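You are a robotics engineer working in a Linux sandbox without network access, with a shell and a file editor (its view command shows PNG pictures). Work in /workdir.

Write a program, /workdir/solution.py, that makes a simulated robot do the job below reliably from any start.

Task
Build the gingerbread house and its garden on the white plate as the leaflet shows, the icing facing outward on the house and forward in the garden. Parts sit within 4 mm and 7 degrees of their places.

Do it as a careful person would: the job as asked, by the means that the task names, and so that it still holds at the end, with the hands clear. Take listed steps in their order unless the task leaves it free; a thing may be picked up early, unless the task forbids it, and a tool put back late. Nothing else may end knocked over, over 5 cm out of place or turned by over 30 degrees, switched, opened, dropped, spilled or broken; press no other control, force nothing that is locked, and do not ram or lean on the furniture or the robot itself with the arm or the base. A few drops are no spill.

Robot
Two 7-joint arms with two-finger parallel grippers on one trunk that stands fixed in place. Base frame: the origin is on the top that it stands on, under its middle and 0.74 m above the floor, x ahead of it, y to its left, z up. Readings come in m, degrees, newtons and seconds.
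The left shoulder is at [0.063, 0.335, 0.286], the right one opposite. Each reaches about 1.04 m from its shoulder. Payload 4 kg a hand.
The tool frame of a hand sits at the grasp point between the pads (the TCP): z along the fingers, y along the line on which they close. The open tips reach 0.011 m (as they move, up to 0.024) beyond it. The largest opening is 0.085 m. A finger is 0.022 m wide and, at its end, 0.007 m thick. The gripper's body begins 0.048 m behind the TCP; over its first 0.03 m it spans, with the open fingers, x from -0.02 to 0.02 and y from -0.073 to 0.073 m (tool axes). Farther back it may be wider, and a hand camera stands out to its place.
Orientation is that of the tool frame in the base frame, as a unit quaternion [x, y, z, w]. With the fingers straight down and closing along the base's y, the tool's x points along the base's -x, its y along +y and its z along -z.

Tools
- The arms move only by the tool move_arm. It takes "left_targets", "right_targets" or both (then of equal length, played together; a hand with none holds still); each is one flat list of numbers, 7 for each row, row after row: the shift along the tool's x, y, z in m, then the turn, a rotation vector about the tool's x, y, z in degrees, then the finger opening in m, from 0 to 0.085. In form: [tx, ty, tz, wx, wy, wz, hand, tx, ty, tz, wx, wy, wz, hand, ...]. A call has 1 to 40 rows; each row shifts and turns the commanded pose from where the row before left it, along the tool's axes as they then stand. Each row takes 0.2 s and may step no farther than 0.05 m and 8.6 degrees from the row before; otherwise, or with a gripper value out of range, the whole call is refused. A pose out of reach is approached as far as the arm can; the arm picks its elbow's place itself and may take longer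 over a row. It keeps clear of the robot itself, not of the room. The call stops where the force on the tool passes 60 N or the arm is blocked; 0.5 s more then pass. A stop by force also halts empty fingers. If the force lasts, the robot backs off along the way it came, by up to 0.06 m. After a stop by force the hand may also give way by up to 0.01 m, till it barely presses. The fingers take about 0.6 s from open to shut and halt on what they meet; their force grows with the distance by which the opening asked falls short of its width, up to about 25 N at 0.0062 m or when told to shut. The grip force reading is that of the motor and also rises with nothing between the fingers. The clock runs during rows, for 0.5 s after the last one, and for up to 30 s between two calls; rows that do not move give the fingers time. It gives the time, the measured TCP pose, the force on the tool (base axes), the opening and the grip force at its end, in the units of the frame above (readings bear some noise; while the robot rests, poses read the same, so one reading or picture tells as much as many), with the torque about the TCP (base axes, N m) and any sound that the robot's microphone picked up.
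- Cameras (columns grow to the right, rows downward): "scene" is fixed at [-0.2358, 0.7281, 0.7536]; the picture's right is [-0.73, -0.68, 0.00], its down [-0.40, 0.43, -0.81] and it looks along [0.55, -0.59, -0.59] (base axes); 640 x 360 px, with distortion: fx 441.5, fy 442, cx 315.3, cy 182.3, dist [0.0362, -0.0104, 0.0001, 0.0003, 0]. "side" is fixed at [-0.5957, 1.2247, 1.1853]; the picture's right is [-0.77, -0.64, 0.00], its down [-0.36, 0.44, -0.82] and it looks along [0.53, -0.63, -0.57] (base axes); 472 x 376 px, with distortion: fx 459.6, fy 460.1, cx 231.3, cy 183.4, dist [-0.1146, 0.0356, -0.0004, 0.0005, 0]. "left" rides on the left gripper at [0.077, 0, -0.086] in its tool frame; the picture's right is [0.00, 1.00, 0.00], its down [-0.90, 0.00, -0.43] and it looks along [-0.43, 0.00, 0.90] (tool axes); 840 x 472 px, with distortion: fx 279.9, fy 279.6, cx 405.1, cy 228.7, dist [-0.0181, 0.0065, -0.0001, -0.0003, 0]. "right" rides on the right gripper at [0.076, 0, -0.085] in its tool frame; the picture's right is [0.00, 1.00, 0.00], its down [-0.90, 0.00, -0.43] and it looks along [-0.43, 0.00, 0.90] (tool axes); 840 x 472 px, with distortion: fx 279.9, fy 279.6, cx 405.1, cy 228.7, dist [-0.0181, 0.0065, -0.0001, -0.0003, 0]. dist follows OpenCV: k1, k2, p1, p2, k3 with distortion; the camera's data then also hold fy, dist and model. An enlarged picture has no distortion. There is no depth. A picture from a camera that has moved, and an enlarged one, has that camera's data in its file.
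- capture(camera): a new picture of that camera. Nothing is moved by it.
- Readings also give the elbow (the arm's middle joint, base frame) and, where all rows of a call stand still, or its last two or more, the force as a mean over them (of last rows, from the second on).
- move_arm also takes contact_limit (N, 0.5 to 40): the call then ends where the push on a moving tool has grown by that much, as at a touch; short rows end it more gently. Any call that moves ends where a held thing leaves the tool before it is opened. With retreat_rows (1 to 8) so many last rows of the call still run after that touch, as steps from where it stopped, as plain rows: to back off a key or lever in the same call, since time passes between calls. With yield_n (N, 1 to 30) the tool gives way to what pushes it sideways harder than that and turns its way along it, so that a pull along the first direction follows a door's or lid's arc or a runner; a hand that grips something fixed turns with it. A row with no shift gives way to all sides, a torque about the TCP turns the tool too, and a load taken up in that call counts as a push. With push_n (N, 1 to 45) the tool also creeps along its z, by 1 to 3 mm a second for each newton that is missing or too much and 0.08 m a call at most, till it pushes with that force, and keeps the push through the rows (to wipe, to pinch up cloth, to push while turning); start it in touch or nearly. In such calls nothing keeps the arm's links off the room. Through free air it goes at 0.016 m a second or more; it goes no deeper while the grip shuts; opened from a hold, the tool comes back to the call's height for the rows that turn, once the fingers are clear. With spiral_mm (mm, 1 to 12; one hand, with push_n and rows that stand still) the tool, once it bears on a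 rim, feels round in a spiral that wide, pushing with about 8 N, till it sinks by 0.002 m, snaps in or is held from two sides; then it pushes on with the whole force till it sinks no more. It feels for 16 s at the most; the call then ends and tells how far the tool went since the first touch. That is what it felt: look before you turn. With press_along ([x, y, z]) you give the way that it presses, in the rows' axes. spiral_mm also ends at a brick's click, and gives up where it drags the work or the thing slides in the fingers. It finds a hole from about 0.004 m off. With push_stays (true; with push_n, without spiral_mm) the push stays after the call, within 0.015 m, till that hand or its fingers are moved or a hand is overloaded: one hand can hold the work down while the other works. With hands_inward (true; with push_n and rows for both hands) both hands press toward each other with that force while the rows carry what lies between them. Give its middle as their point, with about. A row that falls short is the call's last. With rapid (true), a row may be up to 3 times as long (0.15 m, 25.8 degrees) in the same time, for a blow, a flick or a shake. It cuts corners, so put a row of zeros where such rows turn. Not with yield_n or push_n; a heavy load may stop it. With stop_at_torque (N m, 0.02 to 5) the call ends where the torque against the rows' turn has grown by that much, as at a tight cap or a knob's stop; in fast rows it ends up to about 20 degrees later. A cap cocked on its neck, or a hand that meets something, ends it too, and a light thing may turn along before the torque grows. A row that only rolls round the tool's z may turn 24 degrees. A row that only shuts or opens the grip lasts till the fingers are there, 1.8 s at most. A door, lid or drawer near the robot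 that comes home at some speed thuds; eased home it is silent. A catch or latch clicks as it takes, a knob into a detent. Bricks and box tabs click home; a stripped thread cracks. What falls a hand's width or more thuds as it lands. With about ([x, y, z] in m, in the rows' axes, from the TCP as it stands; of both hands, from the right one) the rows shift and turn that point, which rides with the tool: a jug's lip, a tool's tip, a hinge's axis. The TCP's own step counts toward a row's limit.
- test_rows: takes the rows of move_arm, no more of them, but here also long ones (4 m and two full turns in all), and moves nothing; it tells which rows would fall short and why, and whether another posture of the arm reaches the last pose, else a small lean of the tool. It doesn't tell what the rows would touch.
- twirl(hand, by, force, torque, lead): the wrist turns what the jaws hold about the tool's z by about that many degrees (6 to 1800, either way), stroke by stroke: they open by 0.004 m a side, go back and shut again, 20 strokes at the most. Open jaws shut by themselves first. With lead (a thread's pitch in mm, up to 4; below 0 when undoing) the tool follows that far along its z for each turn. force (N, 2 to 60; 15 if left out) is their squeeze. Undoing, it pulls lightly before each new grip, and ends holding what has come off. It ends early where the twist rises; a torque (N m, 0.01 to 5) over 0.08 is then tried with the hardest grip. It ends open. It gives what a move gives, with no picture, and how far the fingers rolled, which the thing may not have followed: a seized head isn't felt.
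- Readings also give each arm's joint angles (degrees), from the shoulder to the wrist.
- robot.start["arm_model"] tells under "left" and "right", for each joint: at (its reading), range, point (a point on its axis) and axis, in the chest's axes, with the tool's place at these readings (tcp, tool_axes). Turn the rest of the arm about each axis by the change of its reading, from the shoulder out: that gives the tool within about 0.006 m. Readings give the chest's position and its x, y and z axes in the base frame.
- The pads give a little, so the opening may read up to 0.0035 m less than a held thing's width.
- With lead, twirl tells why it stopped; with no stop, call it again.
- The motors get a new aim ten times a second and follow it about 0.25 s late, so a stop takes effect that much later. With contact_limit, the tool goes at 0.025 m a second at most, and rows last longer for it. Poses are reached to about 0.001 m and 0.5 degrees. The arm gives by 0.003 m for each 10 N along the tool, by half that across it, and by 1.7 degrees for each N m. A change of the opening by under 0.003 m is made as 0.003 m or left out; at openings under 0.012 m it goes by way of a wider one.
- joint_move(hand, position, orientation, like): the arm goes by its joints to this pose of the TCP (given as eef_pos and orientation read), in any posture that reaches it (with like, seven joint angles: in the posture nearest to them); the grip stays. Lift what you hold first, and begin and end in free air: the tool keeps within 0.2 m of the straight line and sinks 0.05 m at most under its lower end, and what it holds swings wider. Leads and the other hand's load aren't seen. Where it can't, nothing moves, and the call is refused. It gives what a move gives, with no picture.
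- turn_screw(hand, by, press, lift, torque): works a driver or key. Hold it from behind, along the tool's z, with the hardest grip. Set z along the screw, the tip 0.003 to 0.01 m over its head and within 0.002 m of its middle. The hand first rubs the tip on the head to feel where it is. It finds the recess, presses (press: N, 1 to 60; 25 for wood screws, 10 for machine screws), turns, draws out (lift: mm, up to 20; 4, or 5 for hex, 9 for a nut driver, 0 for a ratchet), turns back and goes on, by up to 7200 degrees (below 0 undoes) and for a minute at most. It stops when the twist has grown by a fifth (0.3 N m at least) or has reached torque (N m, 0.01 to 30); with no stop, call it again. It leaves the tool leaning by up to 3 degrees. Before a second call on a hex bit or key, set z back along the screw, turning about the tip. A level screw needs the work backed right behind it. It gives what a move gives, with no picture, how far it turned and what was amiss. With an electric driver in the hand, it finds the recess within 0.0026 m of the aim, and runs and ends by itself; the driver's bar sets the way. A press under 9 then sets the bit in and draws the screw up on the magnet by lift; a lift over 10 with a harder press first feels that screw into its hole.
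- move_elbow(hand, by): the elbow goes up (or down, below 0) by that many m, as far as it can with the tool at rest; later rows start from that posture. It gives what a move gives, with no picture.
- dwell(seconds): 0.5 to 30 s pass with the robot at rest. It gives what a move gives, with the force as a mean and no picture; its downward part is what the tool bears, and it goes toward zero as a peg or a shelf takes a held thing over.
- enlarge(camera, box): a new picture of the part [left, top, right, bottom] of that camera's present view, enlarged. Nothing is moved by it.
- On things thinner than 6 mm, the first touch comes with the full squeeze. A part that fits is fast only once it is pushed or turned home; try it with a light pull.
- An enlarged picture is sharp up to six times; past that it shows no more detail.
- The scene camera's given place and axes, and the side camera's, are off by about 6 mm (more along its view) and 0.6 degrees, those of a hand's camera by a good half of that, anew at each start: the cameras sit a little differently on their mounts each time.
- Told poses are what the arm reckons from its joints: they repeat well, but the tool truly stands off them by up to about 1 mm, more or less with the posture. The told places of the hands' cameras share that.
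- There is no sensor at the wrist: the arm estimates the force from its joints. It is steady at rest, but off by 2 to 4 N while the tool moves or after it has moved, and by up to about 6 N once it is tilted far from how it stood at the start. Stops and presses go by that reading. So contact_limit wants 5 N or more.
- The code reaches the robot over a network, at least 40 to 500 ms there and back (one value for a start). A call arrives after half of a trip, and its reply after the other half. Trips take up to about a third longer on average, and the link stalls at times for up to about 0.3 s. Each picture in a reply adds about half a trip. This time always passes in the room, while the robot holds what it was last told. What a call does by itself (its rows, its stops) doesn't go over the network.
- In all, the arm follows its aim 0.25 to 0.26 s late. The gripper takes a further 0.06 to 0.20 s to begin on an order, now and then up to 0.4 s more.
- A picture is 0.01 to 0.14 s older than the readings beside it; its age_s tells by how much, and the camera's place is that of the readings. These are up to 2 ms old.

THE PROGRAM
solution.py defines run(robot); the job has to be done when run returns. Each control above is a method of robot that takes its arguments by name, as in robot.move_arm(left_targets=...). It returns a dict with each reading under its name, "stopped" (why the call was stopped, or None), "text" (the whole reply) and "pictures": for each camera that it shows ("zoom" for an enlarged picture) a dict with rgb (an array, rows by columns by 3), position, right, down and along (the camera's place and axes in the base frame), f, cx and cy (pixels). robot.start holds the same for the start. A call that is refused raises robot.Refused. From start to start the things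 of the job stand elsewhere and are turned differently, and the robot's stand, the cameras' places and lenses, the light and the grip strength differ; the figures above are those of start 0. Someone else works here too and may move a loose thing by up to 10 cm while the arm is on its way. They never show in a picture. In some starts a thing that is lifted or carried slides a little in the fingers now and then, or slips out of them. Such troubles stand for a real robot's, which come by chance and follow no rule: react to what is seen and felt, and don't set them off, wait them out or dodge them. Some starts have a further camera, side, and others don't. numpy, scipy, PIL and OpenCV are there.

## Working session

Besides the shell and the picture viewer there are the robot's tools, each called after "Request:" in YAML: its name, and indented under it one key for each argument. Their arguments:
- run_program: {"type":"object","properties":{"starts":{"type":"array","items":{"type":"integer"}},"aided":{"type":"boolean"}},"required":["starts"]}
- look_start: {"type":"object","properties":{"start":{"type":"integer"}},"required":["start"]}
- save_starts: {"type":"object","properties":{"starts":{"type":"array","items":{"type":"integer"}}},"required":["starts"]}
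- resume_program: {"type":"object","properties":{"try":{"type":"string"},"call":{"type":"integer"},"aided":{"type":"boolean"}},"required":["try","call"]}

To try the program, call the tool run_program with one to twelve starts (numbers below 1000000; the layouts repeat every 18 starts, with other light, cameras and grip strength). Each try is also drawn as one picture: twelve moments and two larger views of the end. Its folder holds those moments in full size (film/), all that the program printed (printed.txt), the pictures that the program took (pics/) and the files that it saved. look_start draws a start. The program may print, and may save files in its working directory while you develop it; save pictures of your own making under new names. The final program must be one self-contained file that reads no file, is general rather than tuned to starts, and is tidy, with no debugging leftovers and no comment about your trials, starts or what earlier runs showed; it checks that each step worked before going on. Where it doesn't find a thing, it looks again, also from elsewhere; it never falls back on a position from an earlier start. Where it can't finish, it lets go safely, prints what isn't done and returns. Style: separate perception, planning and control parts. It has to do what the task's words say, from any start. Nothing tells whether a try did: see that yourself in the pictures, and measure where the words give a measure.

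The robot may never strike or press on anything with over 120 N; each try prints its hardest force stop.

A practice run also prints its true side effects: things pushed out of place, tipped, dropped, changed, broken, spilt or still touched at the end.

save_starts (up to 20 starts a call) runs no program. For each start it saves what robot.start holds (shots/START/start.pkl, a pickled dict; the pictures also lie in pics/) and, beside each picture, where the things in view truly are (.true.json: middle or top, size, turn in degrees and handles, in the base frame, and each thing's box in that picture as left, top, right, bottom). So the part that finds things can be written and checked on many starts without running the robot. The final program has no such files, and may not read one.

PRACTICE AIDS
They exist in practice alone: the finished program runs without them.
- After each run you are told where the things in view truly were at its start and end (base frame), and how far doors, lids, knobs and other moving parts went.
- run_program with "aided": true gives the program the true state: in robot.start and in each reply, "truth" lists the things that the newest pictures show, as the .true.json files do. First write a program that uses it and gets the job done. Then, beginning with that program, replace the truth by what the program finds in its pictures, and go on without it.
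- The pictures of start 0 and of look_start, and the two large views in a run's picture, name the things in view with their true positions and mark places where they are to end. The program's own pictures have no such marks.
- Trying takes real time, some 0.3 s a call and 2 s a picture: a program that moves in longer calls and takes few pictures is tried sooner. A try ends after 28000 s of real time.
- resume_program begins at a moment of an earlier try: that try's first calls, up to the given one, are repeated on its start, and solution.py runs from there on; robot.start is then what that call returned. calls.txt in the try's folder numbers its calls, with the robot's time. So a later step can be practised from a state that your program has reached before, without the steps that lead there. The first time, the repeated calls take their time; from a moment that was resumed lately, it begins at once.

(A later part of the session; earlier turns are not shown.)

```bash
cd /workdir; ls; ls dev runs; echo ------; cat dev/base.py; echo ------; cat dev/kin.py; echo ------; cat dev/e9.py
```

```text
dev
pics
runs
shots
solution.py
start0
v
dev:
D2.pkl
ba.py
base.py
cal2.pkl
e1.py
e2.py
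e3.py
e4.py
e5.py
e6.py
e7.py
e8.py
e9.py
kin.py
meas.py
mont.py

runs:
002_start11
003_start2
004_start2
005_start2
006_start2
007_start2
008_start2
008_start9
009_start2
009_start21
009_start4
009_start9
010_start2
------
import numpy as np, cv2, pickle, math
from scipy.spatial.transform import Rotation as Rot, Slerp

DOWN = np.array([[-1.,0,0],[0,1,0],[0,0,-1]])
def rz(a): return Rot.from_euler('z',a,degrees=True).as_matrix()
def ry(a): return Rot.from_euler('y',a,degrees=True).as_matrix()
def rx(a): return Rot.from_euler('x',a,degrees=True).as_matrix()

class Arm:
    def __init__(s, robot, name, st):
        s.r=robot; s.n=name; s.update(st); s.cp=s.p.copy(); s.cR=s.R.copy(); s.g=0.085
    def update(s, st):
        s.st=st
        s.p=np.array(st[s.n+'_eef_pos']); s.R=Rot.from_quat(st[s.n+'_orientation']).as_matrix()
    def rows(s,p,R,g=None,step=0.045,ang=8):
        g=s.g if g is None else g
        p=np.array(p,float)
        rv=Rot.from_matrix(s.cR.T@R).as_rotvec()
        n=max(1,int(np.ceil(max(np.linalg.norm(p-s.cp)/step,np.degrees(np.linalg.norm(rv))/ang))))
        out=[]; Rc=s.cR.copy()
        for i in range(n):
            out+=list(Rc.T@((p-s.cp)/n))+list(np.degrees(rv)/n)+[g]
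            Rc=Rc@Rot.from_rotvec(rv/n).as_matrix()
        return [float(v) for v in out]
    def go(s,p,R,g=None,**kw):
        rows=s.rows(p,R,g)
        st=s.r.move_arm(**{s.n+'_targets':rows},**kw)
        s.update(st); s.cp=np.array(p,float); s.cR=R.copy()
        if g is not None: s.g=g
        err=np.linalg.norm(s.p-p)
        print(s.n,'go',np.round(p,3),'->',s.p,'err',round(err,4),round(np.degrees(Rot.from_matrix(s.R.T@R).magnitude()),2),st['stopped'],st[s.n+'_joint angles'], list(st.get('pictures',{})))
        if err>0.004: print(st['text']); s.cp=s.p.copy(); s.cR=s.R.copy()
        return st
------
def rodrigues(axis, ang):
    K = np.array([[0,-axis[2],axis[1]],[axis[2],0,-axis[0]],[-axis[1],axis[0],0]])
    return np.eye(3) + np.sin(ang)[:,None,None]*K + (1-np.cos(ang))[:,None,None]*(K@K)

class Kin:
    def __init__(s, start, name):
        m=start['arm_model'][name]
        C=np.array(start['chest axes']).T; c=np.array(start['chest position'])
        s.q0=np.radians(m['at']); s.lim=np.radians(m['range'])
        s.ax=np.array(m['axis'])@C.T; s.ax/=np.linalg.norm(s.ax,axis=1)[:,None]
        s.pt=np.array(m['point'])@C.T+c
        s.p0=np.array(start[name+'_eef_pos']); s.R0=Rot.from_quat(start[name+'_orientation']).as_matrix()
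        s.sign=1 if name=='left' else -1
    def fk(s,q):
        q=np.atleast_2d(q); n=len(q)
        R=np.tile(np.eye(3),(n,1,1)); t=np.zeros((n,3)); P=[];A=[]
        for j in range(7):
            P.append(R@s.pt[j]+t); A.append(R@s.ax[j])
            Rj=rodrigues(s.ax[j],q[:,j]-s.q0[j])
            t=t+np.einsum('nij,nj->ni',R,s.pt[j]-Rj@s.pt[j]); R=R@Rj
        return R@s.p0+t, R@s.R0, np.stack(P,1), np.stack(A,1)
    def ik(s,p,R,q3=0.):
        p=np.atleast_2d(p); R=R.reshape(-1,3,3); n=len(p)
        S=s.pt[1]; W=p-0.3095*R[:,:,2]-S
        a,b=0.421,0.3143
        d=np.clip(np.linalg.norm(W,axis=1),0.15,a+b-0.004)
        q=np.zeros((n,7)); q[:,0]=-s.sign*np.arctan2(W[:,1],W[:,0]); q[:,2]=np.radians(q3)
        q[:,3]=np.pi-np.arccos((a*a+b*b-d*d)/(2*a*b))
        q[:,1]=np.arctan2(np.hypot(W[:,0],W[:,1]),W[:,2])-np.arccos((a*a+d*d-b*b)/(2*a*d))
        Wt=W+S
        for it in range(6):
            _,_,P,A=s.fk(q); J=np.cross(A[:,[0,1,3]],P[:,5:6]-P[:,[0,1,3]]).transpose(0,2,1)
            dq=np.linalg.solve(J.transpose(0,2,1)@J+1e-5*np.eye(3),(J.transpose(0,2,1)@(Wt-P[:,5])[...,None]))[...,0]
            q[:,[0,1,3]]+=np.clip(dq,-.4,.4)
        _,Rt,P,A=s.fk(q)
        f=A[:,4]*np.sign(np.einsum('ni,ni->n',A[:,4],P[:,5]-P[:,3]))[:,None]
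        z=R[:,:,2]; ax6=np.cross(f,z); sn=np.linalg.norm(ax6,axis=1); ax6/=sn[:,None]+1e-9
        q[:,5]=np.arctan2(sn,np.einsum('ni,ni->n',f,z))
        q[:,4]=np.arctan2(np.einsum('ni,ni->n',np.cross(A[:,5],ax6),A[:,4]),np.einsum('ni,ni->n',A[:,5],ax6))
        _,Rt,P,A=s.fk(q)
        q[:,6]=np.arctan2(np.einsum('ni,ni->n',np.cross(Rt[:,:,0],R[:,:,0]),A[:,6]),np.einsum('ni,ni->n',Rt[:,:,0],R[:,:,0]))
        pt,Rt,P,A=s.fk(q)
        err=np.linalg.norm(pt-p,axis=1)+0.1*np.linalg.norm(Rt-R,axis=(1,2))
        margin=np.degrees(np.minimum(q-s.lim[:,0],s.lim[:,1]-q).min(1))
        return q,np.where(err<0.004,margin,-99)

CAM_P=np.array([0.0765,0,-0.0855]); 
_a=np.radians(25.55)
CAM_R=np.array([[0,1,0],[-np.cos(_a),0,-np.sin(_a)],[-np.sin(_a),0,np.cos(_a)]]).T
def look_pose(target,dist,az,el,lean=0.,flip=False):
    """camera at target+dist*(az,el); hand on the far side unless flip"""
    u=np.array([np.cos(np.radians(el))*np.cos(np.radians(az)),np.cos(np.radians(el))*np.sin(np.radians(az)),np.sin(np.radians(el))])
    c=np.array(target)+dist*u
    right=np.array([np.sin(np.radians(az)),-np.cos(np.radians(az)),0])*(-1 if flip else 1)
    along=-u; down=np.cross(along,right)
    Rc=np.stack([right,down,along],1)@rx(-lean)
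    R=Rc@CAM_R.T
    return c-R@CAM_P,R

class Arm2(Arm):
    def __init__(s,robot,name,st):
        super().__init__(robot,name,st); s.k=Kin(robot.start,name); s.n_=0
    def jm(s,p,R,q3=0):
        q,m=s.k.ik(np.array(p,float),R,q3)
        if m[0]<2: print('no ik',s.n,np.round(p,3),np.degrees(q).round(),m); return None
        try: st=s.r.joint_move(hand=s.n,position=[float(v) for v in p],orientation=[float(v) for v in Rot.from_matrix(R).as_quat()],like=[float(v) for v in np.degrees(q[0])])
        except s.r.Refused as e: print('refused',e); return None
        s.update(st); s.cp=np.array(p,float); s.cR=R.copy()
        print(s.n,'jm t',st['time'],np.round(p,4),'->',s.p,'ang',round(np.degrees(Rot.from_matrix(s.R.T@R).magnitude()),2),st['stopped'],np.degrees(q[0]).round(),st[s.n+'_joint angles'])
        return st
    def shot(s,name,target=None,zoom=1.,cam=None):
        cam=cam or s.n
        if zoom==1: r=s.r.capture(camera=cam); pic=r['pictures'][cam]
        else:
            v=CAM_R.T@(s.R.T@(np.array(target)-s.p)-CAM_P); u=405.1+279.9*v[0]/v[2]; w=228.7+279.9*v[1]/v[2]
            hw,hh=420/zoom,236/zoom
            u=np.clip(u,hw,840-hw); w=np.clip(w,hh,472-hh)
            r=s.r.enlarge(camera=cam,box=[int(u-hw),int(w-hh),int(u+hw),int(w+hh)]); pic=r['pictures']['zoom']
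        pickle.dump(dict(pic=pic,p=s.p,R=s.R,arm=s.n,q=s.st[s.n+'_joint angles'],truth=r.get('truth')),open(name+'.pkl','wb'))
        cv2.imwrite(name+'.png',pic['rgb'][...,::-1])
        return pic
------
def T(st,name): return sorted([t for t in st['truth'] if t['name']==name],key=lambda t:-t['centre'][0])
def run(robot):
    import builtins
    f=open('log.txt','w')
    global print
    print=lambda *a: builtins.print(*a,file=f,flush=True)
    L=Arm2(robot,'left',robot.start); R=Arm2(robot,'right',robot.start)
    pl=np.array(T(robot.start,'building plate')[0]['centre']); pl[2]=0.016
    def view(A,name,t,d,az,el,z,lean=14):
        p,Rm=look_pose(t,d,az,el,lean=lean)
        if A.jm(p,Rm): A.shot(name,t,z)
    view(L,'over',[0.28,-0.02,0.016],0.45,180,80,1.6); L.shot('overw')
    for i,(az,el,d) in enumerate(((180,55,.30),(270,60,.28),(0,60,.30))): view(L,f'cal_left{i}',pl,d,az,el,1.7)
    for i,(az,el) in enumerate(((0,62),(-90,62),(-140,55))): view(L,f'sur_left{i}',[0.31,0.30,0.03],0.38,az,el,1.6)
    view(L,'leaf',[0.54,0.30,0.06],0.38,200,55,3,lean=8)
    for i,(az,el,d) in enumerate(((270,55,.30),(0,60,.28),(90,60,.30))): view(R,f'cal_right{i}',pl,d,az,el,1.7)
    for i,(az,el) in enumerate(((140,55),(90,62),(0,62))): view(R,f'sur_right{i}',[0.31,-0.35,0.03],0.38,az,el,1.6)
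```

```bash
cd /workdir; cat dev/meas.py; echo -----; cat dev/ba.py; echo -----; cat dev/mont.py; echo ----; head -60 v/all_truth.txt
```

```text
import pickle, numpy as np, cv2
from scipy.spatial.transform import Rotation as Rot
def rz(a): return Rot.from_euler('z',a,degrees=True).as_matrix()
def load(f): return pickle.load(open(f,'rb'))
def camRT(pic,d=None):
    R=np.stack([pic['right'],pic['down'],pic['along']],1); u,_,v=np.linalg.svd(R); R=u@v
    t=np.array(pic['position'])
    if d is not None: t=t+R@d[:3]; R=R@Rot.from_rotvec(d[3:6]).as_matrix()
    return R,t
def proj(pic,P,d=None):
    R,t=camRT(pic,d); v=(P-t)@R; x=v[...,0]/v[...,2]; y=v[...,1]/v[...,2]
    if 'dist' in pic:
        k1,k2,p1,p2,k3=pic['dist']; r2=x*x+y*y; f=1+k1*r2+k2*r2*r2
        x,y=x*f+2*p1*x*y+p2*(r2+2*x*x),y*f+p1*(r2+2*y*y)+2*p2*x*y
    return np.stack([pic['f']*x+pic['cx'],pic.get('fy',pic['f'])*y+pic['cy']],-1)
def rect(pic,o,ex,ey,xr,yr,res,d=None):
    xs=np.arange(xr[0],xr[1],res); ys=np.arange(yr[1],yr[0],-res)
    P=np.array(o)+xs[None,:,None]*np.array(ex)+ys[:,None,None]*np.array(ey)
    uv=proj(pic,P,d).astype(np.float32)
    return cv2.remap(pic['rgb'],uv[...,0],uv[...,1],cv2.INTER_CUBIC),xs,ys
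def grid(im,xs,ys,step=0.01):
    im=np.ascontiguousarray(im[...,::-1]); ov=im.copy(); res=xs[1]-xs[0]
    for x in np.arange(np.ceil(xs[0]/step),xs[-1]/step)*step:
        c=int(round((x-xs[0])/res)); cv2.line(ov,(c,0),(c,im.shape[0]),(255,255,0),1)
    for y in np.arange(np.ceil(ys[-1]/step),ys[0]/step)*step:
        c=int(round((ys[0]-y)/res)); cv2.line(ov,(0,c),(im.shape[1],c),(255,255,0),1)
    im=cv2.addWeighted(im,0.7,ov,0.3,0)
    for x in np.arange(np.ceil(xs[0]/step),xs[-1]/step)*step:
        c=int(round((x-xs[0])/res)); cv2.putText(im,'%d'%round(x*1000),(c-8,12),0,0.4,(0,255,255),1)
    for y in np.arange(np.ceil(ys[-1]/step),ys[0]/step)*step:
        c=int(round((ys[0]-y)/res)); cv2.putText(im,'%d'%round(y*1000),(0,c+4),0,0.4,(0,255,255),1)
    return im
-----
from meas import *
import glob,sys
from scipy.optimize import least_squares
np.set_printoptions(suppress=True,precision=2,linewidth=150)
C0=np.array([[0,74.5],[0,-18.5],[-46.5,28],[46.5,28],[-96,50],[96,50],[-98,-20],[98,-20],[-73,-78],[0,-78],[73,-78]])/1000
AREA=np.array([730,730,525,525,158,158,33,33,430,235,430.])
S=[load(f) for f in sorted(glob.glob('../runs/005_start2/pl_*.pkl'),key=lambda f:int(f.split('_')[-1][:-4]))]
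def detect(s,pose,d,C):
    Rm=rz(pose[3]); o=np.array(pose[:3])
    im,xs,ys=rect(s['pic'],o,Rm[:,0],Rm[:,1],(-.135,.135),(-.11,.11),0.00015,d)
    g=im.mean(2); bg=cv2.morphologyEx(cv2.GaussianBlur(g,(0,0),3),cv2.MORPH_CLOSE,np.ones((101,101)))
    m=(g<0.62*bg).astype(np.uint8)
    n,lab,st,c=cv2.connectedComponentsWithStats(m); out=[]
    for i in range(1,n):
        if st[i,4]<500: continue
        yy,xx=np.nonzero(lab==i); P=np.stack([xs[xx],ys[yy]],1); cc=P.mean(0); a=len(P)*.0225
        j=np.argmin(np.linalg.norm(C-cc,axis=1))
        if np.linalg.norm(C[j]-cc)<0.009 and abs(a/AREA[j]-1)<0.1:
            out.append((j,proj(s['pic'],o+Rm@np.r_[cc,0],d),np.sqrt(12*np.linalg.eigvalsh(np.cov(P.T)))*1000))
    return out
def unpack(x):
    m=x[16:]
    C=np.array([[0,m[0]],[0,m[1]],[-m[2],m[3]],[m[2],m[3]],[-m[4],m[5]],[m[4],m[5]],[-m[6],m[7]],[m[6],m[7]],[-m[8],m[9]],[0,m[10]],[m[8],m[9]]])
    return x[:4],{'left':x[4:10],'right':x[10:16]},C
x=np.r_[0.262,-0.007,0.016,-86,np.zeros(12),np.array([74.5,-18.5,46.5,28,96,50,98,-20,73,-78,-78])/1000]
for it in range(2):
    pose,D,C=unpack(x)
    obs=[detect(s,pose,D[s['arm']],C) for s in S]
    def res(x,per=False):
        pose,D,C=unpack(x); r=[]
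        for s,o in zip(S,obs):
            P=pose[:3]+np.c_[C[[a[0] for a in o]],np.zeros(len(o))]@rz(pose[3]).T
            e=(proj(s['pic'],P,D[s['arm']])-np.array([a[1] for a in o]))*np.linalg.norm(P-s['pic']['position'],axis=1)[:,None]/s['pic']['f']*1000
            r.append(e)
        if per: return r
        return np.r_[np.concatenate(r).ravel(),(C[0,1]-0.0745)*1e4]
    x=least_squares(res,x,x_scale=np.r_[1,1,1,100,np.ones(23)]).x
pose,D,C=unpack(x)
print(pose*[1000,1000,1000,1]); print(C*1000)
for k in D: print(k,D[k][:3]*1000,np.degrees(D[k][3:]))
for s,r in zip(S,res(x,True)): print(s['arm'],len(r),r.mean(0),r.std(0))
for j in range(11): print(j,np.median([a[2] for o in obs for a in o if a[0]==j],0))
pickle.dump((pose,D,C),open('cal2.pkl','wb'))
print('per arm')
for arm in ('left','right'):
    idx=[i for i,s in enumerate(S) if s['arm']==arm]
    def r2(x,per=False):
        r=[]
        for i in idx:
            s,o=S[i],obs[i]
            P=x[:3]+np.c_[C[[a[0] for a in o]]*0.9987,np.zeros(len(o))]@rz(x[3]).T
            pic=dict(s['pic']); pic['f']=pic['f']*(1+x[10])
            r.append((proj(pic,P,x[4:10])-np.array([a[1] for a in o]))*np.linalg.norm(P-s['pic']['position'],axis=1)[:,None]/s['pic']['f']*1000)
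        return r if per else np.concatenate(r).ravel()
    y=least_squares(r2,np.r_[pose,D[arm],0],x_scale=np.r_[1,1,1,100,np.ones(7)]).x
    print(arm,y[:3]*1000,y[3],y[4:7]*1000,np.degrees(y[7:10]),y[10]*100)
    for r in r2(y,True): print('  ',r.mean(0),r.std(0))
-----
import sys, cv2, numpy as np
def mont(files,out,cols=2,w=840):
    a=[]
    for f in files:
        im=cv2.imread(f) if isinstance(f,str) else f
        im=cv2.resize(im,(w,int(round(im.shape[0]*w/im.shape[1]))),interpolation=cv2.INTER_AREA)
        if isinstance(f,str): cv2.putText(im,f.split('/')[-1][:-4],(4,16),0,0.5,(0,255,255),1)
        a.append(im)
    h=max(x.shape[0] for x in a); a=[np.pad(x,((0,h-x.shape[0]),(0,0),(0,0))) for x in a]
    while len(a)%cols: a.append(np.zeros_like(a[0]))
    cv2.imwrite(out,np.vstack([np.hstack(a[i:i+cols]) for i in range(0,len(a),cols)]))
if __name__=='__main__':
    mont(sys.argv[3:],'/workdir/v/a.png',int(sys.argv[1]),int(sys.argv[2]))
----
-- 0
   biscuit fence      [0.194, -0.227, 0.026] [0.072, 0.007, 0.041] -90.0 0
   biscuit fence      [0.279, -0.227, 0.026] [0.072, 0.007, 0.041] -90.0 0
   biscuit tree       [0.373, -0.306, 0.043] [0.048, 0.01, 0.076] -90.0 0
   biscuit tree       [0.373, -0.221, 0.043] [0.048, 0.01, 0.076] -90.0 0
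   building plate     [0.184, -0.012, 0.008] [0.25, 0.2, 0.016] -90.0 0
   candy stick        [0.24, -0.402, 0.021] [0.011, 0.011, 0.11] -90.0 90
   door gable         [0.318, 0.384, 0.063] [0.1, 0.01, 0.116] -90.0 0
   gingerbread man    [0.374, -0.391, 0.04] [0.046, 0.01, 0.07] -90.0 0
   red lollipop       [0.336, -0.347, 0.014] [0.024, 0.024, 0.073] 131.0 81
   roof biscuit       [0.217, 0.249, 0.016] [0.082, 0.128, 0.022] -90.0 0
   roof biscuit       [0.361, 0.249, 0.016] [0.082, 0.128, 0.022] -90.0 0
   side wall biscuit  [0.184, 0.384, 0.037] [0.084, 0.007, 0.064] -90.0 0
   side wall biscuit  [0.249, 0.384, 0.037] [0.084, 0.007, 0.064] -90.0 0
   window gable       [0.393, 0.384, 0.063] [0.1, 0.01, 0.116] -90.0 0
   yellow lollipop    [0.205, -0.327, 0.042] [0.024, 0.024, 0.073] -90.0 0
   yellow t-shirt     [0.539, 0.03, 0.04] None None None
-- 1
   biscuit fence      [0.245, -0.277, 0.026] [0.072, 0.007, 0.041] -85.0 0
   biscuit fence      [0.33, -0.27, 0.026] [0.072, 0.007, 0.041] -85.0 0
   biscuit tree       [0.423, -0.257, 0.043] [0.048, 0.01, 0.076] -85.0 0
   biscuit tree       [0.43, -0.342, 0.043] [0.048, 0.01, 0.076] -85.0 0
   building plate     [0.283, -0.033, 0.008] [0.25, 0.2, 0.016] -180.0 0
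   candy stick        [0.305, -0.448, 0.021] [0.011, 0.011, 0.11] -85.0 90
   door gable         [0.368, 0.334, 0.063] [0.1, 0.01, 0.116] -90.0 0
   gingerbread man    [0.437, -0.427, 0.04] [0.046, 0.01, 0.07] -85.0 0
   red lollipop       [0.314, -0.408, 0.014] [0.024, 0.024, 0.073] 141.0 81
   roof biscuit       [0.267, 0.199, 0.016] [0.082, 0.128, 0.022] -90.0 0
   roof biscuit       [0.411, 0.199, 0.016] [0.082, 0.128, 0.022] -90.0 0
   side wall biscuit  [0.234, 0.334, 0.037] [0.084, 0.007, 0.064] -90.0 0
   side wall biscuit  [0.299, 0.334, 0.037] [0.084, 0.007, 0.064] -90.0 0
   window gable       [0.443, 0.334, 0.063] [0.1, 0.01, 0.116] -90.0 0
   yellow lollipop    [0.263, -0.376, 0.042] [0.024, 0.024, 0.073] -85.0 0
   yellow t-shirt     [0.589, -0.02, 0.04] None None None
-- 2
   biscuit fence      [0.23, -0.223, 0.026] [0.072, 0.007, 0.041] -98.0 0
   biscuit fence      [0.314, -0.236, 0.026] [0.072, 0.007, 0.041] -98.0 0
   biscuit tree       [0.395, -0.329, 0.043] [0.048, 0.01, 0.076] -98.0 0
   biscuit tree       [0.407, -0.244, 0.043] [0.048, 0.01, 0.076] -98.0 0
   building plate     [0.262, -0.007, 0.008] [0.25, 0.2, 0.016] -86.0 0
   candy stick        [0.249, -0.403, 0.021] [0.011, 0.011, 0.11] -98.0 90
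   door gable         [0.368, 0.384, 0.063] [0.1, 0.01, 0.116] -90.0 0
   gingerbread man    [0.382, -0.413, 0.04] [0.046, 0.01, 0.07] -98.0 0
   red lollipop       [0.258, -0.36, 0.014] [0.024, 0.024, 0.073] 82.0 81
   roof biscuit       [0.267, 0.249, 0.016] [0.082, 0.128, 0.022] -90.0 0
   roof biscuit       [0.411, 0.249, 0.016] [0.082, 0.128, 0.022] -90.0 0
   side wall biscuit  [0.234, 0.384, 0.037] [0.084, 0.007, 0.064] -90.0 0
   side wall biscuit  [0.299, 0.384, 0.037] [0.084, 0.007, 0.064] -90.0 0
   window gable       [0.443, 0.384, 0.063] [0.1, 0.01, 0.116] -90.0 0
   yellow lollipop    [0.225, -0.324, 0.042] [0.024, 0.024, 0.073] -98.0 0
   yellow t-shirt     [0.589, 0.03, 0.04] None None None
-- 3
   biscuit fence      [0.227, -0.233, 0.026] [0.072, 0.007, 0.041] -98.0 0
   biscuit fence      [0.312, -0.244, 0.026] [0.072, 0.007, 0.041] -98.0 0
   biscuit tree       [0.393, -0.336, 0.043] [0.048, 0.01, 0.076] -98.0 0
   biscuit tree       [0.405, -0.252, 0.043] [0.048, 0.01, 0.076] -98.0 0
   building plate     [0.268, 0.021, 0.008] [0.25, 0.2, 0.016] 7.0 0
   candy stick        [0.248, -0.412, 0.021] [0.011, 0.011, 0.11] -98.0 90
   door gable         [0.368, 0.384, 0.063] [0.1, 0.01, 0.116] -90.0 0
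   gingerbread man    [0.382, -0.421, 0.04] [0.046, 0.01, 0.07] -98.0 0
```

View /workdir/start0/pics/000_scene.png

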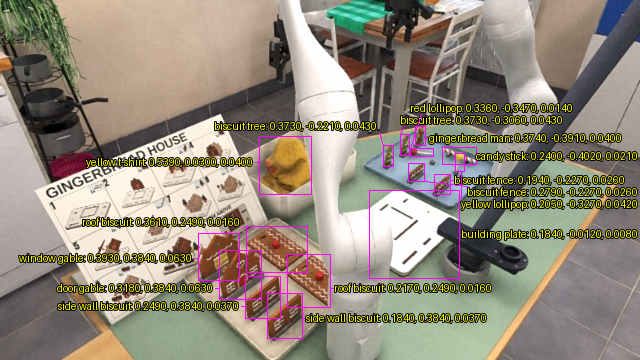

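```bash
cd /workdir; sed -i 's/((180,55,.30),(270,60,.28),(0,60,.30))/((170,70,.30),(270,60,.28),(0,60,.30))/' dev/e9.py; cat dev/base.py dev/kin.py dev/e9.py > solution.py
```

```text
(no output)
```

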